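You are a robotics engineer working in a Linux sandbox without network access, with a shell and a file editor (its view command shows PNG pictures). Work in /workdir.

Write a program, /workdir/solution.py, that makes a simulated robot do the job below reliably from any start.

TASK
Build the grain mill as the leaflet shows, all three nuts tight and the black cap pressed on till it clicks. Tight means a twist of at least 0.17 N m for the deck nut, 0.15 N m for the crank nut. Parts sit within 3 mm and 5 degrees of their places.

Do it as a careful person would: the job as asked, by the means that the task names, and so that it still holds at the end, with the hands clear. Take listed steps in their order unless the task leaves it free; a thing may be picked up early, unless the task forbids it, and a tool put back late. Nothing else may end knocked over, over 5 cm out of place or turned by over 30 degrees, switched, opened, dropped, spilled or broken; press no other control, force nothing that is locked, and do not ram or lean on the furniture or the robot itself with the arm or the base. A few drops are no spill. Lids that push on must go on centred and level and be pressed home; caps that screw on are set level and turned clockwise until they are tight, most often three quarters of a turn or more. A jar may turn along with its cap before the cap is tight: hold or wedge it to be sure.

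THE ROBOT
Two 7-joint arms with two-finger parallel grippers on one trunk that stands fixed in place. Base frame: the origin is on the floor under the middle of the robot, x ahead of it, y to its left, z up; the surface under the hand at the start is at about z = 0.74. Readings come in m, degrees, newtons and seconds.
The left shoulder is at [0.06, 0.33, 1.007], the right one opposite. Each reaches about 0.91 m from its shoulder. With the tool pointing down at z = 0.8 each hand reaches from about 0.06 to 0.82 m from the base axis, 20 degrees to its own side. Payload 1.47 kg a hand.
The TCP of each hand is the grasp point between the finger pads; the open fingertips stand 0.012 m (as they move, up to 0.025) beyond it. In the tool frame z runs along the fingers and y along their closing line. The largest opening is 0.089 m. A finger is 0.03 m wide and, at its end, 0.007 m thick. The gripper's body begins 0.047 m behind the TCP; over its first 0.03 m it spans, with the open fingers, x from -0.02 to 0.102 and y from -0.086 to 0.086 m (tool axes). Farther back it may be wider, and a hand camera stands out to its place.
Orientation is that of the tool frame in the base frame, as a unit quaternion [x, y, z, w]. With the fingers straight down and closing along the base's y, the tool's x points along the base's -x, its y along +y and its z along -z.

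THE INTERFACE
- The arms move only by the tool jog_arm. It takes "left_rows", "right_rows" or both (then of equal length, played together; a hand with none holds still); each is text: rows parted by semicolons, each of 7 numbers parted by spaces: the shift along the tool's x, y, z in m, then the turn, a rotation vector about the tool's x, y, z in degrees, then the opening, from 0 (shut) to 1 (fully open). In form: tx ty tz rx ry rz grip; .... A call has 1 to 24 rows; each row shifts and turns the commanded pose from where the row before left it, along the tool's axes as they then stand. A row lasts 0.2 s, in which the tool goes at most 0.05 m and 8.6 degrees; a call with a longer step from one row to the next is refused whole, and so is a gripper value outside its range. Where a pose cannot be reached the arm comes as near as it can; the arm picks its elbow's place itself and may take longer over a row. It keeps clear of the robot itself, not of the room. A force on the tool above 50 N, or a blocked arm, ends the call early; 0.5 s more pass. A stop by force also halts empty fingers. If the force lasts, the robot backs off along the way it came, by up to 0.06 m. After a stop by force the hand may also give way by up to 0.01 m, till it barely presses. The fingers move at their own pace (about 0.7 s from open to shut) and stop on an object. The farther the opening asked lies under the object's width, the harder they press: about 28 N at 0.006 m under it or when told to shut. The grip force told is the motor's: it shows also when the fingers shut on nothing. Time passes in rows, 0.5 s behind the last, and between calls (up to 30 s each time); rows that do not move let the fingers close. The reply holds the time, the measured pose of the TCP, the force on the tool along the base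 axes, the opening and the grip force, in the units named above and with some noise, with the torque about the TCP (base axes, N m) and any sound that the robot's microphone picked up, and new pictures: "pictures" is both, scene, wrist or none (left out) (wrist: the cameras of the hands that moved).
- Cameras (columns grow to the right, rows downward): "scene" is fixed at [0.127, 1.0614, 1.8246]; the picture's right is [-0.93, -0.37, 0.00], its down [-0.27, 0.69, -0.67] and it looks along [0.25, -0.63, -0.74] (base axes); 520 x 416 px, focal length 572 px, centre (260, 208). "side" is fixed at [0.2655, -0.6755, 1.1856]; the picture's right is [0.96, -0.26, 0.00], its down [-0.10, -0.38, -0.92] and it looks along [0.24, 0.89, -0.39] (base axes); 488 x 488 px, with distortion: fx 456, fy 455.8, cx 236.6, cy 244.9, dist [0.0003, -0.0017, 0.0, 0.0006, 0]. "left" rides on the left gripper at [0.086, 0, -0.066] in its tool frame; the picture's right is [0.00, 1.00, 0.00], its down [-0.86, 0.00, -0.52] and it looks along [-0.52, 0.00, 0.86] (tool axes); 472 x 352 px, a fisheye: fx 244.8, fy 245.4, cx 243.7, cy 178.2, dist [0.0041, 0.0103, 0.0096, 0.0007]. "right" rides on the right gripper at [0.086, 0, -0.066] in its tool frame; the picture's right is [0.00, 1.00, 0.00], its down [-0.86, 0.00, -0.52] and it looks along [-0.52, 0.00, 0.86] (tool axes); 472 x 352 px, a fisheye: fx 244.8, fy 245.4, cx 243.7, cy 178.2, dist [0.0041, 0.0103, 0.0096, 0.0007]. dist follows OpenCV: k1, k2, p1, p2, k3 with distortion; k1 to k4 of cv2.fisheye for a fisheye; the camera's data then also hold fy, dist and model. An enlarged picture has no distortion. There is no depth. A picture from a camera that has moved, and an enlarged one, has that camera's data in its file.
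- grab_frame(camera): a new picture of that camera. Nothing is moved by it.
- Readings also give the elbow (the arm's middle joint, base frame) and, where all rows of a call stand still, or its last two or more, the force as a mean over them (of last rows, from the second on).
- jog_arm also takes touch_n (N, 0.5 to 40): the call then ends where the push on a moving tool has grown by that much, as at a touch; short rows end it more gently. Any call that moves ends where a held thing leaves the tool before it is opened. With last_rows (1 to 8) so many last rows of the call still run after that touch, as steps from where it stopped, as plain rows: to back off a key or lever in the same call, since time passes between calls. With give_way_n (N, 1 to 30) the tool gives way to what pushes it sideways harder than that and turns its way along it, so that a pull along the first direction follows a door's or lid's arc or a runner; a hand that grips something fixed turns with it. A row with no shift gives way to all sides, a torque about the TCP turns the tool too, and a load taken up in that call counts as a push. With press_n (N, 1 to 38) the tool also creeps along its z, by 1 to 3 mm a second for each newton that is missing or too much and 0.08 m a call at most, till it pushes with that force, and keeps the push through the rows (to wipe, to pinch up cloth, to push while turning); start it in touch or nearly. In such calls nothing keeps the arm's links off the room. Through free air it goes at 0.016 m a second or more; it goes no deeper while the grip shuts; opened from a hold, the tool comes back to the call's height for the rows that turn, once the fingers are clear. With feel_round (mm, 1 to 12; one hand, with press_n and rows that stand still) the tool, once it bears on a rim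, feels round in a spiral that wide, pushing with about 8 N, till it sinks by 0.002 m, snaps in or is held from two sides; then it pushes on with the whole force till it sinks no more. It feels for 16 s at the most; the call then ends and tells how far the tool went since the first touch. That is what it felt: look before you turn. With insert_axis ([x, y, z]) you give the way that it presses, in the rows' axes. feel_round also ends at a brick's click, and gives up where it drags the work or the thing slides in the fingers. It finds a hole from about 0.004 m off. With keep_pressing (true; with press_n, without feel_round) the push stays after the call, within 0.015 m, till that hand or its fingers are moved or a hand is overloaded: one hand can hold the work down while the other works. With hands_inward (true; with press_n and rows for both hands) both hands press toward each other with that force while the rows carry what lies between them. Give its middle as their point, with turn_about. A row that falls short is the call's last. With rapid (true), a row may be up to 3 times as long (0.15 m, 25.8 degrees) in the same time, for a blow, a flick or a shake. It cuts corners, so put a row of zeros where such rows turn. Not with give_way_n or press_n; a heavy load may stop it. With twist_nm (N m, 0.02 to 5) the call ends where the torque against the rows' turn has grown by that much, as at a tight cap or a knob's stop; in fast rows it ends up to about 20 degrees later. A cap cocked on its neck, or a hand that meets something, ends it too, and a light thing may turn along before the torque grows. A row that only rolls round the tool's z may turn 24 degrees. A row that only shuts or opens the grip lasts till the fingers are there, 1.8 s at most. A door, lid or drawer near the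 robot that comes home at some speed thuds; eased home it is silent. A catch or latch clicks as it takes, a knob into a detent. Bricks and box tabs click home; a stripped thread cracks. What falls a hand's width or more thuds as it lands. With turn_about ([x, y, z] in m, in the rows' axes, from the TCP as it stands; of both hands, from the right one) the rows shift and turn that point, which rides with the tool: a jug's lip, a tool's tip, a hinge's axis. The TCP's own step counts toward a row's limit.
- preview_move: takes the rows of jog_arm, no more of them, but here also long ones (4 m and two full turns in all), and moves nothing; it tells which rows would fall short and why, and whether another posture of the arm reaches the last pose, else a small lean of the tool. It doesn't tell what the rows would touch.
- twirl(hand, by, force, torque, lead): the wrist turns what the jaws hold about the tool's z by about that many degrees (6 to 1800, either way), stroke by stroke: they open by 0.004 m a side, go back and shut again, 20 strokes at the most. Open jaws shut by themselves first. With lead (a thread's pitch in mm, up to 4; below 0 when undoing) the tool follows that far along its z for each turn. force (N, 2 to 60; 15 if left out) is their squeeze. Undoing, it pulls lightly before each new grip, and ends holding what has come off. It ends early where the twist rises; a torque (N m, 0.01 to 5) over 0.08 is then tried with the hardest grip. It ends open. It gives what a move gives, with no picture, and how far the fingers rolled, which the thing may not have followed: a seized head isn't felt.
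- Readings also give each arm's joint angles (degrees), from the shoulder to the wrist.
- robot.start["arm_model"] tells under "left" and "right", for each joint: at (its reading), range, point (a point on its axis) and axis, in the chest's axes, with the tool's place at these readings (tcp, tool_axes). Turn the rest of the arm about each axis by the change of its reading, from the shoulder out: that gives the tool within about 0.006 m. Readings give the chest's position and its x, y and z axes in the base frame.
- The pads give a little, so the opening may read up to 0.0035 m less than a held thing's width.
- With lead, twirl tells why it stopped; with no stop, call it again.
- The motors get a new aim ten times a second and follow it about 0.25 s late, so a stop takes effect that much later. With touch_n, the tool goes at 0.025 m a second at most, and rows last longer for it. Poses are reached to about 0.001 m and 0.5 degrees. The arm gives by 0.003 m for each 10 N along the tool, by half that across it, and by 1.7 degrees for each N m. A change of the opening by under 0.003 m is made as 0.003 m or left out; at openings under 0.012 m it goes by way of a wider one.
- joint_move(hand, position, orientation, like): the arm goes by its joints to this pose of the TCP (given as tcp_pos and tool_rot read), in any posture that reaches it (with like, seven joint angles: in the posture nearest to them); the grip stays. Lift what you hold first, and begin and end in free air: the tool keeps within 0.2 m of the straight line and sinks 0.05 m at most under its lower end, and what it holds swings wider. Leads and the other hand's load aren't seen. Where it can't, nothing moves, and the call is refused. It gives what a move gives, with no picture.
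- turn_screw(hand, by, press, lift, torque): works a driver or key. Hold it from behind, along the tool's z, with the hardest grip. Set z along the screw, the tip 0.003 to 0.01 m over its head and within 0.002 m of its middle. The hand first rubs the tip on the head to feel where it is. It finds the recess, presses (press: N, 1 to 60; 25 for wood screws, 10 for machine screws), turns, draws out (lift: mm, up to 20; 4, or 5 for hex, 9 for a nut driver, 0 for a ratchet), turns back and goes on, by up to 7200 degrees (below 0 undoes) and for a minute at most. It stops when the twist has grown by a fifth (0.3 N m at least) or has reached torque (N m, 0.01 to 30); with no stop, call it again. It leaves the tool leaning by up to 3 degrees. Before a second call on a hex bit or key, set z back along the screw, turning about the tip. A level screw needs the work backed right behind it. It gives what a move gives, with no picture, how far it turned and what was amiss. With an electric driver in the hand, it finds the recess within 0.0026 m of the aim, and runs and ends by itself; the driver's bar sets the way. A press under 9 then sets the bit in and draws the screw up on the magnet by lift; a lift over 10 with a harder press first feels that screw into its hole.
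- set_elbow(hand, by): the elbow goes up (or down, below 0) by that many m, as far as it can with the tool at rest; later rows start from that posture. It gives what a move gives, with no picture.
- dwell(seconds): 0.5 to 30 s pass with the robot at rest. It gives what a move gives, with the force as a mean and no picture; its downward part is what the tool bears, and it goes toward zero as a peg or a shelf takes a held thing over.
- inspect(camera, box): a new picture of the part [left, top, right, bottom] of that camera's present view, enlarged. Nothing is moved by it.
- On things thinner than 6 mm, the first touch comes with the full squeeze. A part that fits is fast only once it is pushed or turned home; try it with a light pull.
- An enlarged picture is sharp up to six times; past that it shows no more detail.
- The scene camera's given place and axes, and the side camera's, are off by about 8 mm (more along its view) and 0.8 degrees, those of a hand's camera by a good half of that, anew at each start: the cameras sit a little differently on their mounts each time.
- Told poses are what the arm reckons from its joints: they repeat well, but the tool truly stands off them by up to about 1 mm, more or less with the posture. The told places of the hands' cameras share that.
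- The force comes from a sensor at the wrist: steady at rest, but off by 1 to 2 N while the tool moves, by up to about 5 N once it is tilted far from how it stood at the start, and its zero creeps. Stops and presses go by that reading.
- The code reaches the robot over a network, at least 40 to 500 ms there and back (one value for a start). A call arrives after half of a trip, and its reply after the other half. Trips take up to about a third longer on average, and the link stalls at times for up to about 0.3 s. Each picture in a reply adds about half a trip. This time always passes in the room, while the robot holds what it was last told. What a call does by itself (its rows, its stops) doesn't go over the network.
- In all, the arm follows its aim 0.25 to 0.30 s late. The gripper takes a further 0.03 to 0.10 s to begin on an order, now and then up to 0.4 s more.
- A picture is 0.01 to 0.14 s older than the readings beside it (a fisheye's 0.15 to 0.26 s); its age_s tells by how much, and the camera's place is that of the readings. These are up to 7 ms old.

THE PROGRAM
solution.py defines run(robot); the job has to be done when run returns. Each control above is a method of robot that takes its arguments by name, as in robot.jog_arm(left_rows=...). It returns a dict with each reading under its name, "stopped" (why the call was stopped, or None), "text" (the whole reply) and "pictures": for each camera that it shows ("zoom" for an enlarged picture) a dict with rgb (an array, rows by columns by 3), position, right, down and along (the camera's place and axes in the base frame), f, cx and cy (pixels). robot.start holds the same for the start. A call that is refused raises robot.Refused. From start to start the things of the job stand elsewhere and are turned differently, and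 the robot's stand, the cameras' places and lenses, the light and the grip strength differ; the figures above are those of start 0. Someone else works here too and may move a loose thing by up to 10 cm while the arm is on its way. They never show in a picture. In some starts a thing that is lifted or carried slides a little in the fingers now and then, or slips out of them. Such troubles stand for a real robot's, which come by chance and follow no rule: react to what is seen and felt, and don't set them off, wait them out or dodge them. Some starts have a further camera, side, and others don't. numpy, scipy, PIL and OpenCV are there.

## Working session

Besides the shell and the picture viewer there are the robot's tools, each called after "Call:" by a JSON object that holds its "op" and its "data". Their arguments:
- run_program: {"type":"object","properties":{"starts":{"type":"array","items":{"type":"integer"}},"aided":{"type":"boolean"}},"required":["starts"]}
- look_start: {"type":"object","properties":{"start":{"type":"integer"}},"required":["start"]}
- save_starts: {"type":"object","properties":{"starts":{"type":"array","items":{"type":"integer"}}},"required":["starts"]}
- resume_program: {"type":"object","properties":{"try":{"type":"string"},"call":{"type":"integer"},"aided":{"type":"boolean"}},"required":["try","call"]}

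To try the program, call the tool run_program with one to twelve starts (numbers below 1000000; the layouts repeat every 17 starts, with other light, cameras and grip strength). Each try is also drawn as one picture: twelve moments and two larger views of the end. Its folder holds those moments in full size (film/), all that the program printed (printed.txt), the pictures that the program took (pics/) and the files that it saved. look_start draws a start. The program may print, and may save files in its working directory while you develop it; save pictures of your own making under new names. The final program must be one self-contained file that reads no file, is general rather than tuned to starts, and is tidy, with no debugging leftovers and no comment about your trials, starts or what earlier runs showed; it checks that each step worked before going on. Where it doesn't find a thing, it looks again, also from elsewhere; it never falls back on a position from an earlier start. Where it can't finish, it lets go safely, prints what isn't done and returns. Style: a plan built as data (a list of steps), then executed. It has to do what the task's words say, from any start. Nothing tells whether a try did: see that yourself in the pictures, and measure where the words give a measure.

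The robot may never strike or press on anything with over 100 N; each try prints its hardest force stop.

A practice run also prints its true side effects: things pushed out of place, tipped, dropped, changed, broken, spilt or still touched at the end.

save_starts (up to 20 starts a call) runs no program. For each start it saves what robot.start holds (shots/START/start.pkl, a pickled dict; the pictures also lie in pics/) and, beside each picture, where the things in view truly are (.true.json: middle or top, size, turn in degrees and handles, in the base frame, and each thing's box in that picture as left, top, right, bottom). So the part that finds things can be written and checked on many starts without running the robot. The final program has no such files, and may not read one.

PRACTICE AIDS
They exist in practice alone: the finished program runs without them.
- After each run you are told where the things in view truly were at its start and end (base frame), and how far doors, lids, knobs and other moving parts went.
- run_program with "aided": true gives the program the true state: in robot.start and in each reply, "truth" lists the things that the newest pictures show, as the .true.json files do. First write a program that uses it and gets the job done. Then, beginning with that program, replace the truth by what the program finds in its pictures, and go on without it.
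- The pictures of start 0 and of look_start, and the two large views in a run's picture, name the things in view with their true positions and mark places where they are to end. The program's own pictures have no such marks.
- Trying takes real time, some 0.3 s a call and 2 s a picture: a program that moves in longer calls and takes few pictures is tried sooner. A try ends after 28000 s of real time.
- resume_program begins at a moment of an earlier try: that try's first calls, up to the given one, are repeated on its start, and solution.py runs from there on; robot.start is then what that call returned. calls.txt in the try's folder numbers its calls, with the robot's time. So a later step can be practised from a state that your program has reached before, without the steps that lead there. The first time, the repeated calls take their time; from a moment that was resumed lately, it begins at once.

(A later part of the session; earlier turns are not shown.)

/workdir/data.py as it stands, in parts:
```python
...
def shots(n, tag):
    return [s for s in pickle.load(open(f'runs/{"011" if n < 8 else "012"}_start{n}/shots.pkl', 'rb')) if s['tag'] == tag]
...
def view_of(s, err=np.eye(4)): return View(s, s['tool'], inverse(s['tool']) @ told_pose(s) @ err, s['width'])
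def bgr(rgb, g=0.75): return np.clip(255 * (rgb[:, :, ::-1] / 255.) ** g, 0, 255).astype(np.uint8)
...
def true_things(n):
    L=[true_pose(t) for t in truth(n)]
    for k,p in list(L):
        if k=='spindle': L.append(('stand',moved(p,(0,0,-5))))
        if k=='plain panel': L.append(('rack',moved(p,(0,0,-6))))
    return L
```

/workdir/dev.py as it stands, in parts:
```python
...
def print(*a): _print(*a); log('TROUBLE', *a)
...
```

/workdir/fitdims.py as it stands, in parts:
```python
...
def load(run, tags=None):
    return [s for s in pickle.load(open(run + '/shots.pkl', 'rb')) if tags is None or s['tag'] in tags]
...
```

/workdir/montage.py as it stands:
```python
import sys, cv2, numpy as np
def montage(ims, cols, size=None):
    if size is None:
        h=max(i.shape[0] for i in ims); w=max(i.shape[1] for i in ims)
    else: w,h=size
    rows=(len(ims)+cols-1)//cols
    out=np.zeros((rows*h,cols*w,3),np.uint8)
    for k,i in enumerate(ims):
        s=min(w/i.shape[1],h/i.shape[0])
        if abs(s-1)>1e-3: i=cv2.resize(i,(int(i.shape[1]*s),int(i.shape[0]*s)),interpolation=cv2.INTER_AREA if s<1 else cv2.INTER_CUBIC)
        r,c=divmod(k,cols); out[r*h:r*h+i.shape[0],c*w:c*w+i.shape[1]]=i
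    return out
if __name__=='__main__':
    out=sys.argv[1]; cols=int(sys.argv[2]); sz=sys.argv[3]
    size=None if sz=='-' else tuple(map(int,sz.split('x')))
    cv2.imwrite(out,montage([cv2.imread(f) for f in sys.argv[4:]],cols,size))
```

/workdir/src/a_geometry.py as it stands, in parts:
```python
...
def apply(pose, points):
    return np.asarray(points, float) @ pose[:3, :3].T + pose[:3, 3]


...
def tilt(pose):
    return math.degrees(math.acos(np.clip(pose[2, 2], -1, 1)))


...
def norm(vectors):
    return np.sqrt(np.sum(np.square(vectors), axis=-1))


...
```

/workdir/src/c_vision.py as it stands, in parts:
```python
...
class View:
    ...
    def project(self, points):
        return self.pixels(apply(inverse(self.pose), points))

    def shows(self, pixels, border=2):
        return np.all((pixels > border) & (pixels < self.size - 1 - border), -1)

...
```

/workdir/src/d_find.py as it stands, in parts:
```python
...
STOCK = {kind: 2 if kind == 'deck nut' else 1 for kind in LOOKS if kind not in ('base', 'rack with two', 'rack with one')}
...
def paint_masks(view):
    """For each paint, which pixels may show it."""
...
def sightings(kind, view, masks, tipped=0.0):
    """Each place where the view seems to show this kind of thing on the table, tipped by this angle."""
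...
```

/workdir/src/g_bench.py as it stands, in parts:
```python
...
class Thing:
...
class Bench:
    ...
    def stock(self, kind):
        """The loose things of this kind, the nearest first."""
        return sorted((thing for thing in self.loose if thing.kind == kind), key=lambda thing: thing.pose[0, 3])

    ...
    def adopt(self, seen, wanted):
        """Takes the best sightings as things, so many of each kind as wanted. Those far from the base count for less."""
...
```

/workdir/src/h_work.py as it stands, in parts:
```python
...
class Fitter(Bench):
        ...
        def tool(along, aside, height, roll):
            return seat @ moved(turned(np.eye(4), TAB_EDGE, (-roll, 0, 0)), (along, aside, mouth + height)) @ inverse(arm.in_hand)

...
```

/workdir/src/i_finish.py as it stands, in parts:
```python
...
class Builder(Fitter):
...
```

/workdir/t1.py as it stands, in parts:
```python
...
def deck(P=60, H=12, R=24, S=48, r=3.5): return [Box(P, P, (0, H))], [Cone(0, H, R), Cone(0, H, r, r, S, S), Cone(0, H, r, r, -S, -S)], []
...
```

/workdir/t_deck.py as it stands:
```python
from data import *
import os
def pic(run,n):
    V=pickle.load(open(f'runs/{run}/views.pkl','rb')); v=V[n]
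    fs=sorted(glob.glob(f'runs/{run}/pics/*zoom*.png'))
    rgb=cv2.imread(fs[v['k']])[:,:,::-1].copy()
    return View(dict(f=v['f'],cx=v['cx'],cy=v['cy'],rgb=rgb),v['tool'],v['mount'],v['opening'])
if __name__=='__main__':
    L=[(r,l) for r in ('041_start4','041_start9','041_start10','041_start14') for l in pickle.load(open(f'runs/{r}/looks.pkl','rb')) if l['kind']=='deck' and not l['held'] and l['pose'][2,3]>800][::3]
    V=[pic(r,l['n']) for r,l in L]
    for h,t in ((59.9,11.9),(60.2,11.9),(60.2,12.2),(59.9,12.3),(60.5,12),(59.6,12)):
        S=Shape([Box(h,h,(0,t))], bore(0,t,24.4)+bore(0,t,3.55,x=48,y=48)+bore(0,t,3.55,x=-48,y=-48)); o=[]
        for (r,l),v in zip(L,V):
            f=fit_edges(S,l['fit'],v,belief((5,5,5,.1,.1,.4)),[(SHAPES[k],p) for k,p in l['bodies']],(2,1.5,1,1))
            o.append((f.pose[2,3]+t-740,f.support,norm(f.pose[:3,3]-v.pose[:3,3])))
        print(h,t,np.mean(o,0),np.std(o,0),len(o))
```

```bash
cd /workdir && cat t_s8.py data.py t_choose.py; cat src/c_vision.py
```

```text
from t_deck import *
r='041_start8'; V=pickle.load(open(f'runs/{r}/views.pkl','rb')); ns=sorted(V)
mounts={'l':V[ns[15]]['mount'],'r':V[ns[11]]['mount']}
print([ (n,V[n]['tool'][:3,3].round().tolist()) for n in ns][8:])
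seen=[]
for n in ns[:8]:
    v=pic(r,n); m=paint_masks(v)
    for k in ('deck nut','sleeve'):
        for s in sightings(k,v,m):
            if s.score>.15: print(n,k,s.pose[:3,3].round(),round(s.score,2)); seen.append(s)
sl=max((s for s in seen if s.kind=='sleeve'),key=lambda s:s.score)
print([overlap((SHAPES['deck nut'],s.pose),(SHAPES['sleeve'],sl.pose)) for s in seen if s.kind=='deck nut'])
v=pic('041_start7',490); m=paint_masks(v)
for t in (0,90):
    t0=time.time()
    for s in sightings('deck nut',v,m,t): print(t,s.pose[:3,3].round(),round(heading(s.pose)),round(s.score,2))
    print(time.time()-t0)
s=max(sightings('deck nut',v,m,90),key=lambda s:s.score); v=pic('041_start7',494); th=Thing('deck nut',s.pose)
f=find_near(th.shape,[th.pose]+[turned(th.pose,th.middle,t*UP) for t in (-3,3,-8,8)],v,belief((8,8,.6,.1,.1,8),levelled(th.pose)),[],8,np.eye(3)[:,:2],(0,)); print(f.support,f.pose[:3,3],heading(f.pose))
ims=[bgr(pic('041_start8',n).rgb)[::-1,::-1].copy() for n in ns[:8] if n in (13,17,26,29)]+[bgr(pic('041_start8',n).rgb)[::-1,::-1].copy() for n in ns[7:8]]
im=bgr(v.rgb).copy(); pts,_,_=visible_edges(th.shape,f.pose,v,[],500)
for p in v.project(apply(f.pose,pts)): cv2.circle(im,tuple(np.round(p).astype(int)),1,(0,255,255),-1)
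cv2.imwrite('v/m.png',montage(ims+[im],3,(472,472))); print(ns[:8])
import pickle, json, glob, sys, time
for _f in sorted(glob.glob('src/[a-y]_*.py')):
    if 'v0' not in _f: exec(open(_f).read())
from montage import montage
np.set_printoptions(suppress=True, linewidth=200, precision=2)
def shots(n, tag):
    return [s for s in pickle.load(open(f'runs/{"011" if n < 8 else "012"}_start{n}/shots.pkl', 'rb')) if s['tag'] == tag]
def truth(n):
    T = {}
    for f in glob.glob(f'shots/{n}/pics/*.true.json'):
        for x in json.load(open(f))['things']: T[(x['name'], tuple(x['centre']))] = x
    return list(T.values())
def view_of(s, err=np.eye(4)): return View(s, s['tool'], inverse(s['tool']) @ told_pose(s) @ err, s['width'])
def bgr(rgb, g=0.75): return np.clip(255 * (rgb[:, :, ::-1] / 255.) ** g, 0, 255).astype(np.uint8)
NAMES={'mill base':'base','notched side panel':'notched panel','plain back panel':'plain panel','meal drawer':'drawer','spindle bridge':'bridge','square spindle':'spindle','gap ring':'gap ring','cone burr':'cone burr','bearing sleeve':'sleeve','mill deck':'deck','ring burr':'ring burr','copper hopper':'hopper','mill crank':'crank','crank grip':'crank grip','deck nut':'deck nut'}
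def true_pose(t):
    k=NAMES[t['name']]; S=SHAPES[k]; R=spin(z=t['yaw'])
    c=np.array(t['centre'])*1000; p=c-apply(R,S.middle)
    p[2]={'notched panel':746,'plain panel':746,'spindle':745,'deck':p[2]}.get(k,740)
    return k,moved(R,p)
def true_things(n):
    L=[true_pose(t) for t in truth(n)]
    for k,p in list(L):
        if k=='spindle': L.append(('stand',moved(p,(0,0,-5))))
        if k=='plain panel': L.append(('rack',moved(p,(0,0,-6))))
    return L
from data import *
R={**pickle.load(open('fa.pkl','rb')),**pickle.load(open('fb.pkl','rb'))}
class FR: pass
def bench_of(n):
    r=FR(); r.start=pickle.load(open(f'shots/{n}/start.pkl','rb')); b=Builder(r)
    T=true_things(n); b.mill['base']=Thing(*next(t for t in T if t[0]=='base'))
    b.loose=[Thing(*t) for t in T if t[0] not in('base','deck nut')]
    b.adopt([Sighting(*c) for c in R[n] if c[0] in SHAPES],{'deck nut':2,'cap':1,'crank nut':1})
    for s in shots(n,'survey'):
        v=view_of(s); b.walls+=leaflets(v,paint_masks(v))
    return b
if __name__=='__main__':
  for n in map(int,sys.argv[1:]):
    b=bench_of(n); out=[]; t0=time.time()
    for st in STEPS:
        th=min((t for t in b.loose if t.kind==st.kind),key=lambda t:t.pose[0,3])
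        st=replace(st,turns=b.turns(st))
        c=b.choose(th,b.seats(st),st.slide)
        out.append('%s%d%s%s'%(c.arm.side[0].upper(),round(180-tilt(c.hold)),'*' if c.grip.cost else '','/%d'%c.slide if c.slide else '') if c else 'FAIL:%s@%d,%d'%(st.name,*th.pose[:2,3]))
        b.loose.remove(th); th.pose=b.seat(st,st.turns[0]); b.mill[st.name]=th
    print(n,*out,'%.0fs'%(time.time()-t0),flush=True)


# ----------------------------------------------------------------------------
# Pictures, and fitting a shape's edges to them
# ----------------------------------------------------------------------------

RAY_STEPS = np.concatenate([np.arange(0.6, 6, 0.9), np.arange(6, 40, 2.0), np.arange(40, 150, 3.5)])


def told_pose(picture):
    pose = frame(1000 * np.asarray(picture['position']))
    pose[:3, :3] = Rotation.from_matrix(np.stack([picture[axis] for axis in ('right', 'down', 'along')], 1)).as_matrix()
    return pose


class View:
    """An enlarged picture of a hand camera."""

    def __init__(self, picture, tool, mount, opening):
        self.tool, self.pose, self.opening = tool, tool @ mount, opening
        self.focal = float(picture['f'])
        self.centre = np.array([picture['cx'], picture['cy']], float) - 0.5
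        self.rgb = picture['rgb']
        self.size = np.array(self.rgb.shape[1::-1])
        tones = cv2.GaussianBlur(np.sqrt(self.rgb.astype(np.float32) + 6), (0, 0), 1.0)
        self.slopes = [cv2.Sobel(tones, cv2.CV_32F, *order, scale=1 / 8) for order in ((1, 0), (0, 1))]
        self.noise = max(float(np.percentile(norm(self.slopes[0][::3, ::3]), 35)), 0.006)
        self._edge_maps = {}

    def pixels(self, in_camera):
        return in_camera[..., :2] / np.maximum(in_camera[..., 2:], 1.0) * self.focal + self.centre

    def project(self, points):
        return self.pixels(apply(inverse(self.pose), points))

    def shows(self, pixels, border=2):
        return np.all((pixels > border) & (pixels < self.size - 1 - border), -1)

    def on_level(self, pixels, z):
        """Where the rays through these pixels meet the level z."""
        flat = (np.asarray(pixels, float) - self.centre) / self.focal
        rays = np.concatenate([flat, np.ones(flat.shape[:-1] + (1,))], -1) @ self.pose[:3, :3].T
        return self.pose[:3, 3] + rays * ((z - self.pose[2, 3]) / np.minimum(rays[..., 2:], -1e-3))

    def strength(self, pixels, normals):
        """How sharply the picture changes along the normals, in units of its noise; pixels are n x m x 2."""
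        x, y = np.ascontiguousarray(np.moveaxis(pixels, -1, 0), np.float32)
        gx, gy = (cv2.remap(slope, x, y, cv2.INTER_LINEAR) for slope in self.slopes)
        nx, ny = normals[:, 0, None, None], normals[:, 1, None, None]
        return np.maximum(norm(gx * nx + gy * ny) - 0.5 * norm(gx * ny - gy * nx), 0) / self.noise

    def edge_maps(self, slack):
        """For eight directions of the normal, how clear an edge lies within so many pixels (0 to 1)."""
        if not self._edge_maps:
            angle = np.pi * np.arange(8) / 8
            gx, gy = self.slopes
            maps = []
            for nx, ny in zip(np.cos(angle).astype(np.float32), np.sin(angle).astype(np.float32)):
                power = np.maximum(norm(gx * nx + gy * ny) - 0.5 * norm(gx * ny - gy * nx), 0) / self.noise
                power = np.maximum(power - cv2.blur(power, (9, 9)) * 0.7 - 1, 0)
                maps.append(power / (power + 4))
            self._edge_maps[0] = np.array(maps)
        if slack not in self._edge_maps:
            disc = cv2.getStructuringElement(cv2.MORPH_ELLIPSE, (2 * slack + 1,) * 2)
            self._edge_maps[slack] = np.array([cv2.GaussianBlur(cv2.dilate(m, disc), (0, 0), 0.3 + slack / 2)
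                                               for m in self._edge_maps[0]])
        return self._edge_maps[slack]

    def scale(self, point):
        """Millimetres a pixel at that point."""
        return float(apply(inverse(self.pose), point)[2]) / self.focal

    def edges_across(self, pixels, normals, reach):
        """Offsets and weights of the picture's edges along each normal."""
        offsets = np.arange(-math.ceil(reach) - 2, math.ceil(reach) + 3, dtype=float)
        power = self.strength(pixels[:, None] + offsets[None, :, None] * normals[:, None], normals)
        before, here, after = power[:, :-2], power[:, 1:-1], power[:, 2:]
        peak = (here >= before) & (here > after) & (here > 2.5)
        where = offsets[1:-1] + np.where(peak, 0.5 * (after - before) / np.maximum(2 * here - before - after, 1e-6), 0)
        rival = cv2.dilate(here, np.ones((1, 9), np.uint8))
        return where, peak * here ** 2 / (here ** 2 + 0.5 * rival ** 2 + 40) * 1.5


def hidden(points, eye, bodies):
    """Which points cannot be seen from the eye for the bodies, given as (shape, pose)."""
    rays = unit(eye - points)
    out = np.zeros(len(points), bool)
    for shape, pose in bodies:
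        local = inverse(pose)
        start, along = apply(local, points), rays @ local[:3, :3].T
        with np.errstate(divide='ignore', invalid='ignore'):
            sides = np.stack([(shape.low - start) / along, (shape.high - start) / along])
        enter, leave = np.maximum(np.nanmax(sides.min(0), 1), 0), np.nanmin(sides.max(0), 1)
        test = np.flatnonzero((leave > enter + 0.3) & (enter < norm(eye - points) - 25) & ~out)
        if len(test):
            steps = enter[test, None] + RAY_STEPS[RAY_STEPS < (leave - enter)[test].max() + 1]
            probes = start[test, None] + steps[..., None] * along[test, None]
            out[test] = np.any(shape.distance(probes, 0.01) < -0.05, 1)
    return out


def visible_edges(shape, pose, view, bodies=(), most=1400):
    """Edge points and tangents (in the shape's frame) that the view can see, and the length that each stands for."""
    eye = view.pose[:3, 3]
    points, tangents = shape.edges(apply(inverse(pose), eye))
    keep = np.flatnonzero(view.shows(view.project(apply(pose, points))))
    length = shape.pitch * max(len(keep) / most, 1)
    keep = np.random.default_rng(0).permutation(keep)[:most]
    bodies = [(shape, pose), (finger_shape(round(view.opening)), view.tool), *bodies]
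    keep = keep[~hidden(apply(pose, points[keep]), eye, bodies)]
    return points[keep], tangents[keep], length


def edge_pixels(view, pose, points, tangents):
    """Pixels and unit normals of a shape's edge points."""
    pixels = view.project(apply(pose, points))
    along = unit(view.project(apply(pose, points + 0.2 * tangents)) - pixels)
    return pixels, np.stack([-along[:, 1], along[:, 0]], 1)


def nudged(pose, change):
    """The pose shifted by change[:3] and turned about its own origin by change[3:], both in base axes."""
    out = frame(turn=change[3:]) @ pose
    out[:3, 3] = pose[:3, 3] + change[:3]
    return out


def change_between(pose, other):
    return np.concatenate([other[:3, 3] - pose[:3, 3], rotation_vector(other @ inverse(pose))])


def belief(spread, axes=np.eye(4), pivot=(0, 0, 0)):
    """The information matrix of a pose known to these spreads of shift and turn, along these axes.

    The pivot is the point, from the pose's origin, that the spreads of shift hold for."""
    lever = np.eye(6)
    lever[:3, 3:] = np.radians(np.cross(np.eye(3), pivot)).T
    to_axes = np.kron(np.eye(2), axes[:3, :3].T) @ lever
    return to_axes.T @ np.diag(1 / np.square(spread)) @ to_axes


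def grid(radius, step, axes=np.eye(4)[:3, :2]):
    """Shifts that cover a disc in the plane of two axes."""
    line = np.arange(-math.floor(radius / step), math.floor(radius / step) + 1) * step
    flat = np.stack(np.meshgrid(line, line), -1).reshape(-1, 2)
    return flat[norm(flat) <= radius] @ axes.T


def best_shift(shape, pose, view, shifts, slack, bodies=()):
    """The shifted pose whose edges lie best on the picture's, and how well (0 to 1)."""
    points, tangents, _ = visible_edges(shape, pose, view, bodies, most=400)
    if len(points) < 12:
        return pose, 0.0
    _, normals = edge_pixels(view, pose, points, tangents)
    direction = np.round(np.arctan2(normals[:, 1], normals[:, 0]) / np.pi * 8).astype(int) % 8
    pixels = np.clip(np.round(view.project(apply(pose, points) + shifts[:, None])).astype(int), 0, view.size - 1)
    scores = view.edge_maps(slack)[direction, pixels[..., 1], pixels[..., 0]].mean(1)
    return moved(pose, shifts[np.argmax(scores)]), float(scores.max())


@dataclass
class Fit:
    pose: np.ndarray
    information: np.ndarray
    support: float
    length: float


def fit_edges(shape, pose, view, prior, bodies=(), widths=(4, 3, 2, 1.5, 1, 1), anchor=None):
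    """Moves the shape till its edges lie on the picture's. The prior draws it toward the anchor pose."""
    anchor = pose if anchor is None else anchor
    information, support, seen_from = np.zeros((6, 6)), np.zeros(1), None
    for width in widths:
        if seen_from is None or norm(apply(pose, shape.corners) - seen_from).max() > 1.0:
            seen_from = apply(pose, shape.corners)
            points, tangents, length = visible_edges(shape, pose, view, bodies)
        if len(points) < 12:
            return Fit(pose, information, 0.0, 0.0)
        pixels, normals = edge_pixels(view, pose, points, tangents)
        offsets, weights = view.edges_across(pixels, normals, 3 * width + 1)
        scale = view.scale(apply(pose, shape.middle))
        weights = weights * np.exp(-0.5 * (offsets / math.hypot(width, 0.08 / scale)) ** 2)
        mass = weights.sum(1)
        misses, support = (weights * offsets).sum(1) / np.maximum(mass, 1e-9), mass / (mass + 0.3)
        placed = apply(pose, points)
        depth = apply(inverse(view.pose), placed)[:, 2:]
        lens = np.column_stack([normals * view.focal, -np.sum(normals * (pixels - view.centre), 1)])
        push = lens / depth @ view.pose[:3, :3].T
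        slopes = np.hstack([push, np.radians(np.cross(placed - pose[:3, 3], push))])
        trust = support * length / 8 / (0.4 ** 2 + (0.1 / scale) ** 2)
        information = slopes.T @ (slopes * trust[:, None])
        pull = slopes.T @ (trust * misses) + prior @ change_between(pose, anchor)
        pose = nudged(pose, np.linalg.solve(information + prior, pull))
    return Fit(pose, information, float(support.mean()), len(points) * length)


def find_near(shape, guesses, view, prior, bodies, reach, axes, heights):
    """The best fit near one of the guessed poses: within reach along two axes, and at one of these heights.

    Where the picture leaves the choice open, the first guess and the first height win."""
    scale = view.scale(apply(guesses[0], shape.middle))
    slack = int(np.clip(round(0.6 / scale), 1, 5))
    shifts = grid(reach, slack * scale, axes)

    def best_at(height):
        tries = [(raised(guess, height), *best_shift(shape, raised(guess, height), view, shifts, slack, bodies)) for guess in guesses]
        return max(tries, key=lambda entry: entry[2] + 0.015 * (entry is tries[0]))

    anchors, starts, scores = zip(*map(best_at, heights))
    peaks = sorted((i for i, score in enumerate(scores) if score == max(scores[max(i - 2, 0):i + 3])), key=lambda i: -scores[i])
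    widths = (1.5 * slack + 1,) * 3 + (slack + 0.5, 2, 1.5, 1, 1)
    fits = {i: fit_edges(shape, starts[i], view, prior, bodies, widths, anchors[i]) for i in {0, *peaks[:2]}}
    return fits[max(fits, key=lambda i: fits[i].support + 0.02 * (i == 0))]


def solve_mount(views, fits, pose):
    """The error in the camera's mount and a thing's pose, from fits of that thing in views from several sides."""
    priors = np.concatenate([[4.0] * 3, [0.5] * 3, [30, 30, 0.5, 0.1, 0.1, 10]])
    arm_scatter = np.diag(np.square([0.35] * 3 + [0.06] * 3))
    unknowns = np.zeros(12)

    def misses(values):
        error, placed = frame(values[:3], values[3:6]), nudged(pose, values[6:])
        return [change_between(fit.pose, view.pose @ inverse(view.pose @ error) @ placed) for view, fit in zip(views, fits)]

    weights = [np.linalg.inv(np.linalg.inv(fit.information + 1e-6 * np.eye(6)) + arm_scatter) for fit in fits]
    for _ in range(3):
        here = np.array(misses(unknowns))
        slopes = np.stack([(misses(unknowns + 0.01 * axis) - here) / 0.01 for axis in np.eye(12)], -1)
        matrix = np.diag(priors ** -2.0) + sum(s.T @ w @ s for s, w in zip(slopes, weights))
        pull = unknowns / priors ** 2 + sum(s.T @ w @ m for s, w, m in zip(slopes, weights, here))
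        unknowns -= np.linalg.solve(matrix, pull)
    return frame(unknowns[:3], unknowns[3:6]), nudged(pose, unknowns[6:])
```

```bash
cd /workdir && cat src/a_geometry.py src/b_parts.py; cat stats.py lg.sh; nproc
```

```text
import copy
import functools
import itertools
import math
from collections.abc import Callable
from dataclasses import dataclass, replace

import cv2
import numpy as np
from scipy.spatial.transform import Rotation

# ----------------------------------------------------------------------------
# Poses (4 x 4 matrices) and solid shapes
# ----------------------------------------------------------------------------

UP = np.array([0.0, 0.0, 1.0])


def frame(position=(0, 0, 0), turn=(0, 0, 0)):
    """The pose with this position and this rotation vector (degrees)."""
    pose = np.eye(4)
    pose[:3, :3] = cv2.Rodrigues(np.radians(np.asarray(turn, float)))[0]
    pose[:3, 3] = position
    return pose


def shift(x=0.0, y=0.0, z=0.0):
    return frame((x, y, z))


def spin(x=0.0, y=0.0, z=0.0):
    return frame(turn=(x, y, z))


def moved(pose, by):
    """The pose shifted along the base axes."""
    return frame(by) @ pose


def raised(pose, height):
    return moved(pose, UP * height)


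def turned(pose, point, turn):
    """The pose turned about a point by a rotation vector, both in base axes."""
    return frame(point, turn) @ moved(pose, -point)


def inverse(pose):
    out = np.eye(4)
    out[:3, :3] = pose[:3, :3].T
    out[:3, 3] = -pose[:3, :3].T @ pose[:3, 3]
    return out


def apply(pose, points):
    return np.asarray(points, float) @ pose[:3, :3].T + pose[:3, 3]


def rotation_vector(pose):
    return Rotation.from_matrix(pose[:3, :3]).as_rotvec(degrees=True)


def squared(pose):
    """The pose without the rounding errors of its axes."""
    return frame(pose[:3, 3], rotation_vector(pose))


def heading(pose):
    return math.degrees(math.atan2(-pose[0, 1], pose[1, 1]))


def tilt(pose):
    return math.degrees(math.acos(np.clip(pose[2, 2], -1, 1)))


def levelled(pose):
    return frame(pose[:3, 3], (0, 0, heading(pose)))


def wrap(angle, period=360.0):
    return (angle + period / 2) % period - period / 2


def norm(vectors):
    return np.sqrt(np.sum(np.square(vectors), axis=-1))


def unit(vectors):
    return vectors / np.maximum(norm(vectors), 1e-9)[..., None]


def samples(count):
    """Evenly spread fractions between 0 and 1."""
    count = max(int(count), 1)
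    return (np.arange(count) + 0.5) / count


class Box:
    """An axis-parallel box; each side is a range, or a half width about 0."""

    def __init__(self, x, y, z):
        spans = np.array([(-s, s) if np.isscalar(s) else sorted(s) for s in (x, y, z)], float)
        self.low, self.high = spans.T

    def distance(self, points):
        over = np.abs(points - (self.low + self.high) / 2) - (self.high - self.low) / 2
        return np.maximum(np.maximum(over[..., 0], over[..., 1]), over[..., 2])

    def creases(self, pitch):
        for axis in range(3):
            along = np.eye(3)[axis]
            length = self.high[axis] - self.low[axis]
            for corner in itertools.product(*zip(self.low, self.high)):
                if corner[axis] == self.low[axis]:
                    points = corner + np.outer(samples(length / pitch + 0.137) * length, along)
                    yield points, np.tile(along, (len(points), 1))

    def outlines(self, eye, pitch):
        return ()


class Cone:
    """A cylinder or cut cone along z, from radius r0 at z0 to radius r1 at z1."""

    def __init__(self, z0, z1, r0, r1=None, x=0.0, y=0.0):
        self.z0, self.z1, self.r0, self.r1 = z0, z1, r0, r0 if r1 is None else r1
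        self.x, self.y = x, y
        self.slope = (self.r1 - r0) / (z1 - z0)
        wide = max(r0, self.r1)
        self.low, self.high = np.array([x - wide, y - wide, z0]), np.array([x + wide, y + wide, z1])

    def radius(self, z):
        return self.r0 + self.slope * (z - self.z0)

    def distance(self, points):
        z = points[..., 2]
        out = np.hypot(points[..., 0] - self.x, points[..., 1] - self.y) - self.radius(z)
        return np.maximum(out / math.hypot(1, self.slope), np.maximum(self.z0 - z, z - self.z1))

    def creases(self, pitch):
        for z, r in ((self.z0, self.r0), (self.z1, self.r1)):
            angle = 2 * np.pi * samples(max(32, 2 * np.pi * r / pitch))
            cos, sin, zero = np.cos(angle), np.sin(angle), np.zeros(len(angle))
            yield np.stack([self.x + r * cos, self.y + r * sin, z + zero], 1), np.stack([-sin, cos, zero], 1)

    def outlines(self, eye, pitch):
        """The two lines along which the mantle turns away from the eye."""
        away = math.hypot(eye[0] - self.x, eye[1] - self.y)
        if abs(self.radius(eye[2])) >= away:
            return
        z = self.z0 + (self.z1 - self.z0) * samples((self.z1 - self.z0) / pitch + 0.137)
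        for side in (-1, 1):
            angle = math.atan2(eye[1] - self.y, eye[0] - self.x) + side * math.acos(self.radius(eye[2]) / away)
            cos, sin = math.cos(angle), math.sin(angle)
            points = np.stack([self.x + self.radius(z) * cos, self.y + self.radius(z) * sin, z], 1)
            yield points, np.tile(unit(np.array([self.slope * cos, self.slope * sin, 1])), (len(z), 1))


def lathe(*profile, x=0.0, y=0.0):
    """The cones of a turned profile, given as (z, radius) from the bottom up."""
    return [Cone(z0, z1, r0, r1, x, y) for (z0, r0), (z1, r1) in zip(profile, profile[1:]) if z1 > z0]


def bore(z0, z1, radius, chamfer=0.0, x=0.0, y=0.0):
    """A round hole right through, with a chamfer at both mouths."""
    mouth = radius + chamfer
    return [Cone(z0 - 9, z1 + 9, radius, radius, x, y),
            *lathe((z0, mouth), (z0 + chamfer, radius), (z1 - chamfer, radius), (z1, mouth), x=x, y=y)]


def square_hole(z0, z1, half):
    return [Box(half, half, (z0 - 9, z1 + 9)), Box(half, half, (z0, z1))]


class Shape:
    """Solids less hollows, plus inserts that stand in the hollows, less holes through it all."""

    def __init__(self, solids, hollows=(), inserts=(), holes=(), pitch=1.5):
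        self.solids, self.hollows, self.inserts, self.holes = map(list, (solids, hollows, inserts, holes))
        self.pitch = pitch
        self.low = np.min([s.low for s in self.solids + self.inserts], 0)
        self.high = np.max([s.high for s in self.solids + self.inserts], 0)
        self.middle = (self.low + self.high) / 2
        self.radius = float(norm(self.high - self.middle))
        self.corners = np.array(list(itertools.product(*zip(self.low, self.high))))
        self.crease_points, self.crease_tangents = self._real_creases()
        self.sparse = self.crease_points[np.unique(np.round(self.crease_points / 3), axis=0, return_index=True)[1]]

    def distance(self, points, reach=10.0):
        """Roughly the signed distance to the surface; right up to reach."""
        out = np.full(points.shape[:-1], float(reach))
        near = np.all((points > self.low - reach) & (points < self.high + reach), -1)
        if near.any():
            close = points[near]
            value = np.min([s.distance(close) for s in self.solids], 0)
            for hollow in self.hollows:
                value = np.maximum(value, -hollow.distance(close))
            for insert in self.inserts:
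                value = np.minimum(value, insert.distance(close))
            for hole in self.holes:
                value = np.maximum(value, -hole.distance(close))
            out[near] = np.minimum(value, reach)
        return out

    def _real_creases(self):
        """The pieces' edges, without those that are buried or lie in a flat face."""
        pieces = self.solids + self.hollows + self.inserts + self.holes
        lines = [line for piece in pieces for line in piece.creases(self.pitch)]
        points, tangents = (np.concatenate(part) for part in zip(*lines))
        first = np.unique(np.round(points * 4), axis=0, return_index=True)[1]
        points, tangents = points[first], tangents[first]
        across = unit(np.cross(tangents, [0.31, 0.53, 0.79]))
        angle = 2 * np.pi * samples(24)[:, None, None]
        ring = points + 0.25 * (np.cos(angle) * across + np.sin(angle) * np.cross(tangents, across))
        filled = np.sum(self.distance(ring) < 1e-6, 0)
        keep = (filled > 1) & (filled < 23) & (np.abs(filled - 12) > 1)
        return points[keep], tangents[keep]

    def edges(self, eye):
        """Points and tangents of all creases, and of the outlines as seen from the eye."""
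        lines = [(self.crease_points, self.crease_tangents)]
        for solid in self.solids + self.inserts:
            for points, tangents in solid.outlines(eye, self.pitch):
                on_surface = np.abs(self.distance(points)) < 0.1
                lines.append((points[on_surface], tangents[on_surface]))
        return tuple(np.concatenate(part) for part in zip(*lines))


def clearance(body, others, reach=12.0):
    """The least gap between a body and others, all given as (shape, pose); reach at the most."""
    shape, pose = body
    least = reach
    for other, other_pose in others:
        between = inverse(pose) @ other_pose
        box = apply(between, other.corners)
        if np.all(box.min(0) < shape.high + reach) and np.all(box.max(0) > shape.low - reach):
            least = min(least, shape.distance(apply(between, other.sparse), reach).min(),
                        other.distance(apply(inverse(between), shape.sparse), reach).min())
    return least


# ----------------------------------------------------------------------------
# The kit and the gripper, in millimetres. A part's origin is in its underside.
# ----------------------------------------------------------------------------

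def base_shape():
    """Plate, grooved posts and studs; the drawer's side is -y."""
    z = (17, 93)
    solids = [Box(74.7, 74.7, (0, 17))]
    for s in (-1, 1):
        inner, groove, outer = (38.1 * s, 43.6 * s), (43.6 * s, 52.5 * s), (52.5 * s, 58 * s)
        solids += [Box(inner, (-58, -38.1), z), Box(groove, (-58, -43.6), z), Box(outer, (-58, -38.1), z),
                   Box(inner, (38.1, 43.6), z), Box(outer, (38.1, 43.6), z),
                   Box((43.6 * s, 58 * s), (43.6, 52.5), z), Box((38.1 * s, 58 * s), (52.5, 58), z),
                   *lathe((93, 3), (116, 3), (117, 2), x=48 * s, y=48 * s)]
    return Shape(solids, pitch=2.0)


def panel_boxes(notched, y=0.0, z=0.0):
    faces = (y - 3.9, y + 3.9)
    if not notched:
        return [Box(42.8, faces, (z, z + 73.8))]
    return [Box(8.55, faces, (z, z + 38.4))] + [Box((8.55 * s, 42.8 * s), faces, (z, z + 73.8)) for s in (-1, 1)]


def bridge_shape():
    solids = [Cone(0, 19.9, 11)]
    for s in (-1, 1):
        solids += [Box((8.5 * s, 43.3 * s), 10.55, (0, 11.5)), Box((43.3 * s, 51.7 * s), 7.55, (3.9, 11.5))]
    return Shape(solids, [Cone(2, 29, 4.3), Cone(18.9, 19.9, 4.3, 5.3)], pitch=1.2)


def hopper_shape():
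    return Shape(lathe((0, 20), (7.2, 20), (36.2, 47), (44, 47)),
                 lathe((0, 17.2), (7.2, 17.2), (36.2, 43.5), (44, 43.5))
                 + [Cone(-20, 70, 17.1), Cone(22, 70, 30), Cone(31, 70, 38.2), Cone(36.3, 70, 43.4)],
                 [Cone(36, 44, 13.5)] + [Box((12 * s, 45 * s), 4, (39, 44)) for s in (-1, 1)], bore(36, 44, 9.35, 1.0))


def nut_shape(height, radius):
    return Shape([Cone(0, height, radius), Cone(1.2, height - 1.2, radius + 0.3)], bore(0, height, 3.4, 0.65), pitch=0.7)


SHAPES = {
    'base': base_shape(),
    'plain panel': Shape(panel_boxes(False)),
    'notched panel': Shape(panel_boxes(True)),
    'drawer': Shape([Box(36.5, (-41, -33.3), (0, 71.8)), Box(36, (-33.3, 56.7), (0, 29.4)), Box(5, (-56.3, -41), (19, 29))],
                    [Box(31.2, (-33.3, 52), (3.7, 29.4)), Box(31.2, (-33.3, 52), (3.7, 40))]),
    'bridge': bridge_shape(),
    'spindle': Shape([Cone(0, 18, 4), Cone(18, 21, 8), Box(3.88, 3.88, (21, 109.5)),
                      *lathe((109.5, 2.9), (121, 2.9), (122, 2))], pitch=1.0),
    'gap ring': Shape([Cone(0, 7, 10.5)], bore(0, 7, 6.08, 0.7), pitch=0.7),
    'cone burr': Shape([Cone(0, 21, 17.5, 11.05)], square_hole(0, 21, 4.45), pitch=0.7),
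    'deck': Shape([Box(60.1, 60.1, (0, 12))], bore(0, 12, 24.4) + bore(0, 12, 3.55, x=48, y=48) + bore(0, 12, 3.55, x=-48, y=-48)),
    'ring burr': Shape(lathe((0, 23.45), (18, 23.45), (18, 29), (27, 29)),
                       lathe((-9, 18.8), (0, 18.8), (12, 16.8), (18, 16.8), (18, 21), (26, 21), (27, 22), (36, 22))
                       + [Cone(-20, 50, 16.7), Cone(18.1, 50, 20.9)],
                       pitch=1.0),
    'deck nut': nut_shape(12, 10.95),
    'hopper': hopper_shape(),
    'sleeve': Shape([Cone(0, 50, 8.95)], bore(0, 50, 6.03, 0.7), pitch=0.8),
    'crank': Shape([Cone(0, 12, 11.2), Box((9, 66), 5.85, (1.8, 9.8)), Cone(0, 12, 8.9, x=72.3),
                    *lathe((12, 3.47), (51.3, 3.47), (52, 2.8), x=72.3)], square_hole(0, 12, 4.45), pitch=1.0),
    'crank nut': nut_shape(11, 12.45),
    'crank grip': Shape(lathe((0, 9), (8, 12.5), (22, 12.5), (30, 9)), bore(0, 30, 3.8, 0.8), pitch=0.8),
    'cap': Shape(lathe((0, 8), (11, 8), (14, 5)), pitch=0.6),
    'rack': Shape([Box(34.8, (y0, y1), (0, 19.2)) for y0, y1 in ((-52, -40.5), (-31.5, -4.5), (4.5, 31.5), (40.5, 52))]
                  + [Box(34.8, 52, (0, 6))]),
    'stand': Shape([Cone(0, 20, 24)], [Cone(5, 29, 4.4)], pitch=1.0),
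}
RACK_LOADS = {'full rack': (-36, 0, 36), 'rack with two': (-36, 36), 'rack with one': (36,)}     # the plain panel is at 0
SHAPES.update({name: Shape(SHAPES['rack'].solids + [box for y in slots for box in panel_boxes(y != 0, y, 6)], pitch=2.5)
               for name, slots in RACK_LOADS.items()})

FULL_OPENING = 89.0
PAD_HALF_WIDTH = 16.0


def finger_reach(opening):
    """How far the fingertips stand beyond the TCP: they swing on 55 mm links."""
    return math.sqrt(55 ** 2 - (35.5 - (FULL_OPENING - opening) / 2) ** 2) - 29.7


@functools.lru_cache(maxsize=None)
def finger_shape(opening):
    tip, face = finger_reach(opening), opening / 2
    solids = [Box(26, 51, (-80, -46))]
    for s in (-1, 1):
        def across(y0, y1):
            return (face + y0) * s, (face + y1) * s
        solids += [Box(PAD_HALF_WIDTH, across(0, 6.8), (tip - 41.5, tip)),
                   Box(9.5, across(6.8, 12.3), (tip - 41.5, tip - 7.5)),
                   Box(14, across(2.5, 19), (tip - 62, tip - 41.5)),
                   Box(11, across(19, 33), (tip - 72, tip - 47)),
                   Box(8, (45 * s, (62 + 0.3 * opening) * s), (tip - 100, tip - 57)),
                   Box(15, (12 * s, (face + 14) * s), (-52, tip - 56))]
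    return Shape(solids, pitch=3.0)


HAND_BODY = Shape([Box(32, 49, (-115, -80)), Box(39, 44, (-160, -115)), Box(50, 50, (-270, -160)),
                   Box((-57, -32), 17, (-124, -81)), Box((74, 110), 14, (-94, -58)),
                   Box((55, 84), 7, (-113, -82)), Box((32, 55), 7, (-132, -102))], pitch=4.0)


def hand_bodies(tool, opening):
    return [(finger_shape(round(opening)), tool), (HAND_BODY, tool)]
"""stats.py RUN: lower calls per step, troubles"""
import sys,glob,re,collections
T=collections.defaultdict(dict); S=[]
for f in sorted(glob.glob(f'runs/{sys.argv[1]}_start*/log.txt'),key=lambda f:int(re.search(r'start(\d+)',f)[1])):
    s=re.search(r'start(\d+)',f)[1]; S.append(s); step=None
    for l in open(f):
        if l.startswith('STEP'): step=re.match(r'STEP \d+ (.*) #',l)[1]; T[step][s]=[0,'']
        elif step and ' lower to' in l: T[step][s][0]+=1
        elif step and l.startswith('TROUBLE'): T[step][s][1]+='!'
print('%-15s'%'',*['%5s'%s for s in S])
for k,v in T.items(): print('%-15s'%k,*['%5s'%(str(v[s][0])+v[s][1][:3] if s in v else '') for s in S])
#!/bin/bash
# lg.sh RUN [from-step-regex]: condensed log
sed -n "/${2:-STEP}/,\$p" runs/$1/log.txt | grep -v -e crept | sed 's/; the commanded pose is now the measured one//; s/-0\.0/0/g; s/0\.0\b/0/g; s/ joints .*//' | cut -c1-150 | awk '/ stroke /{n++; if(n%8!=1 && prev!~/stopped/) {prev=$0; next}} {print; prev=$0}'
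2
```

```bash
cd /workdir && cat t_deck.py | head -12; cat > t_adopt.py <<'E'
from t_deck import *
class FR: pass
for n in map(int,sys.argv[2:]):
    r=f'{sys.argv[1]}_start{n}'; V=pickle.load(open(f'runs/{r}/views.pkl','rb')); ns=sorted(V)
    st=pickle.load(open(f'runs/{r}/state_0.pkl','rb'))
    rb=FR(); rb.start=pickle.load(open(f'shots/{n%17}/start.pkl','rb')); b=Builder(rb); b.mill['base']=Thing(*st['mill']['base'])
    M={a['side']:a['mount'] for a in st['arms']}
    seen=[]
    for i,k in enumerate(ns[:8]):
        v=pic(r,k); v.pose=v.tool@M['left' if i<4 else 'right']; m=paint_masks(v)
        seen+=[s for kind in STOCK for s in sightings(kind,v,m)]
    b.adopt(seen,STOCK)
    sc=lambda t:max([s.score for s in seen if s.kind==t.kind and norm(s.pose[:3,3]-t.pose[:3,3])<1e-3] or [1])
    print(n,len(b.loose),[(t.kind,t.pose[:2,3].round().tolist(),round(sc(t),2)) for t in b.loose if t.kind=='deck nut' or sc(t)<.6],'deck tilt %.1f'%tilt(b.stock('deck')[0].pose),flush=True)
E
ls -d runs/041*; (timeout 550 python t_adopt.py 041 2 8 1 5 7 4 > a.txt &  timeout 550 python t_adopt.py 041 9 10 11 12 13 14 > b.txt; wait); cat a.txt b.txt
```

```text
from data import *
import os
def pic(run,n):
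    V=pickle.load(open(f'runs/{run}/views.pkl','rb')); v=V[n]
    fs=sorted(glob.glob(f'runs/{run}/pics/*zoom*.png'))
    rgb=cv2.imread(fs[v['k']])[:,:,::-1].copy()
    return View(dict(f=v['f'],cx=v['cx'],cy=v['cy'],rgb=rgb),v['tool'],v['mount'],v['opening'])
if __name__=='__main__':
    L=[(r,l) for r in ('041_start4','041_start9','041_start10','041_start14') for l in pickle.load(open(f'runs/{r}/looks.pkl','rb')) if l['kind']=='deck' and not l['held'] and l['pose'][2,3]>800][::3]
    V=[pic(r,l['n']) for r,l in L]
    for h,t in ((59.9,11.9),(60.2,11.9),(60.2,12.2),(59.9,12.3),(60.5,12),(59.6,12)):
        S=Shape([Box(h,h,(0,t))], bore(0,t,24.4)+bore(0,t,3.55,x=48,y=48)+bore(0,t,3.55,x=-48,y=-48)); o=[]
runs/041_start1
runs/041_start10
runs/041_start11
runs/041_start12
runs/041_start13
runs/041_start14
runs/041_start2
runs/041_start4
runs/041_start5
runs/041_start7
runs/041_start8
runs/041_start9
2 19 [('deck nut', [540.0, -183.0], np.float64(0.92))] deck tilt 6.8
9 20 [('deck nut', [558.0, -120.0], np.float64(0.93)), ('deck nut', [508.0, 151.0], np.float64(0.93))] deck tilt 7.9
10 20 [('deck nut', [537.0, 125.0], np.float64(0.87)), ('deck nut', [521.0, -49.0], np.float64(0.83)), ('drawer', [742.0, 157.0], np.float64(0.59))] deck tilt 2.1
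11 20 [('deck nut', [371.0, 91.0], np.float64(0.87)), ('deck nut', [377.0, 191.0], np.float64(0.87))] deck tilt 1.4
12 20 [('deck nut', [478.0, 128.0], np.float64(0.9)), ('deck nut', [456.0, -104.0], np.float64(0.89))] deck tilt 1.2
13 20 [('deck nut', [544.0, 180.0], np.float64(0.85)), ('deck nut', [534.0, 122.0], np.float64(0.85)), ('crank', [389.0, -87.0], np.float64(0.59))] deck tilt 4.3
14 20 [('deck nut', [506.0, 61.0], np.float64(0.86)), ('deck nut', [738.0, 130.0], np.float64(0.85)), ('drawer', [666.0, 316.0], np.float64(0.59))] deck tilt 0.9Traceback (most recent call last):
  File "/workdir/t_adopt.py", line 5, in <module>
    st=pickle.load(open(f'runs/{r}/state_0.pkl','rb'))
                   ~~~~^^^^^^^^^^^^^^^^^^^^^^^^^^^^^^
FileNotFoundError: [Errno 2] No such file or directory: 'runs/041_start8/state_0.pkl'
```

```bash
cd /workdir && cat > t_x.py <<'E'
from t_deck import *
ims=[]
for n in (2,8):
    T=true_things(n); deck=next(p for k,p in T if k=='deck'); print(n,deck[:3,3],[p[:3,3] for k,p in T if k=='deck nut'])
    best=[]
    for s in shots(n,'survey'):
        v=view_of(s); p=v.project(apply(deck,np.zeros((1,3))))[0]
        if v.shows(p,50): 
            x,y=p.astype(int); im=cv2.copyMakeBorder(bgr(v.rgb),100,100,100,100,0)[y:y+200,x:x+200]; best.append(cv2.resize(im[::-1,::-1],(400,400),interpolation=cv2.INTER_CUBIC))
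    ims+=best[:3]
cv2.imwrite('v/m.png',montage(ims,3,(400,400)))
E
python t_x.py; ls shots/2/pics shots/8/pics
```

```text
2 [422. 200. 748.] [array([ 541., -184.,  740.])]
8 [427. 275. 747.] [array([701., 205., 740.])]
shots/2/pics:
000_left.json
000_left.png
000_left.true.json
000_right.json
000_right.png
000_right.true.json
000_scene.json
000_scene.png
000_scene.true.json
000_side.json
000_side.png
000_side.true.json

shots/8/pics:
000_left.json
000_left.png
000_left.true.json
000_right.json
000_right.png
000_right.true.json
000_scene.json
000_scene.png
000_scene.true.json
000_side.json
000_side.png
000_side.true.json
```

View /workdir/v/m.png

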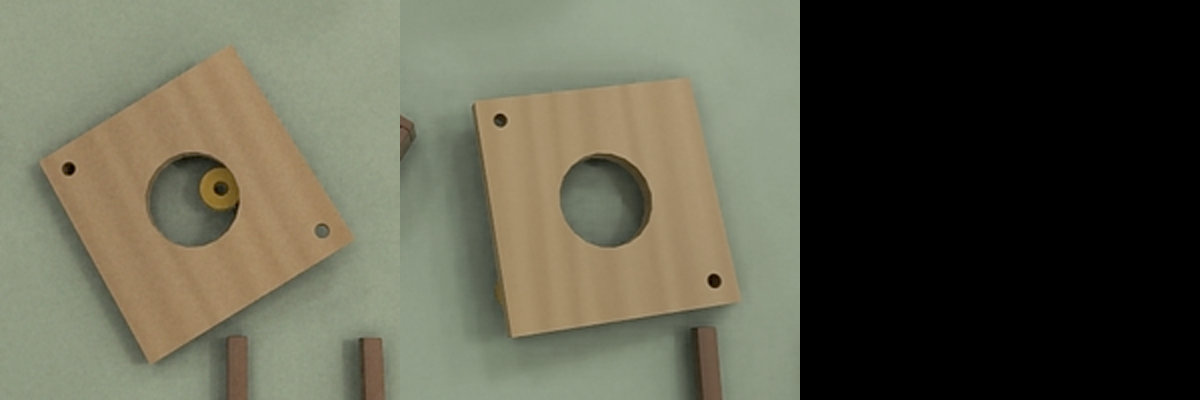

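```bash
cd /workdir && cat > t_adopt.py <<'E'
from t_deck import *
class FR: pass
E_=pickle.load(open('errs.pkl','rb'))
for n in map(int,sys.argv[1:]):
    rb=FR(); rb.start=pickle.load(open(f'shots/{n%17}/start.pkl','rb')); b=Builder(rb); b.mill['base']=Thing(*next(t for t in true_things(n) if t[0]=='base'))
    seen=[]
    for s in shots(n,'survey'):
        v=view_of(s,E_[n][s['side']] if 'side' in s and n in E_ else np.eye(4)); m=paint_masks(v)
        seen+=[s for kind in STOCK for s in sightings(kind,v,m)]
    b.adopt(seen,STOCK)
    sc=lambda t:float(max([s.score for s in seen if s.kind==t.kind and norm(s.pose[:3,3]-t.pose[:3,3])<1e-3] or [1]))
    print(n,len(b.loose),[(t.kind,t.pose[:2,3].round().tolist(),round(sc(t),2)) for t in b.loose if t.kind=='deck nut' or sc(t)<.6],'deck tilt %.1f'%tilt(b.stock('deck')[0].pose),flush=True)
E
python -c "
from data import *
E=pickle.load(open('errs.pkl','rb')); print(type(E), list(E)[:3]); print(shots(0,'survey')[0].keys())"
```

```text
<class 'dict'> [(0, 'left'), (0, 'right'), (1, 'left')]
dict_keys(['position', 'right', 'down', 'along', 'f', 'cx', 'cy', 'age_s', 'rgb', 'tag', 'hand', 'tool', 'width', 'mount'])
```

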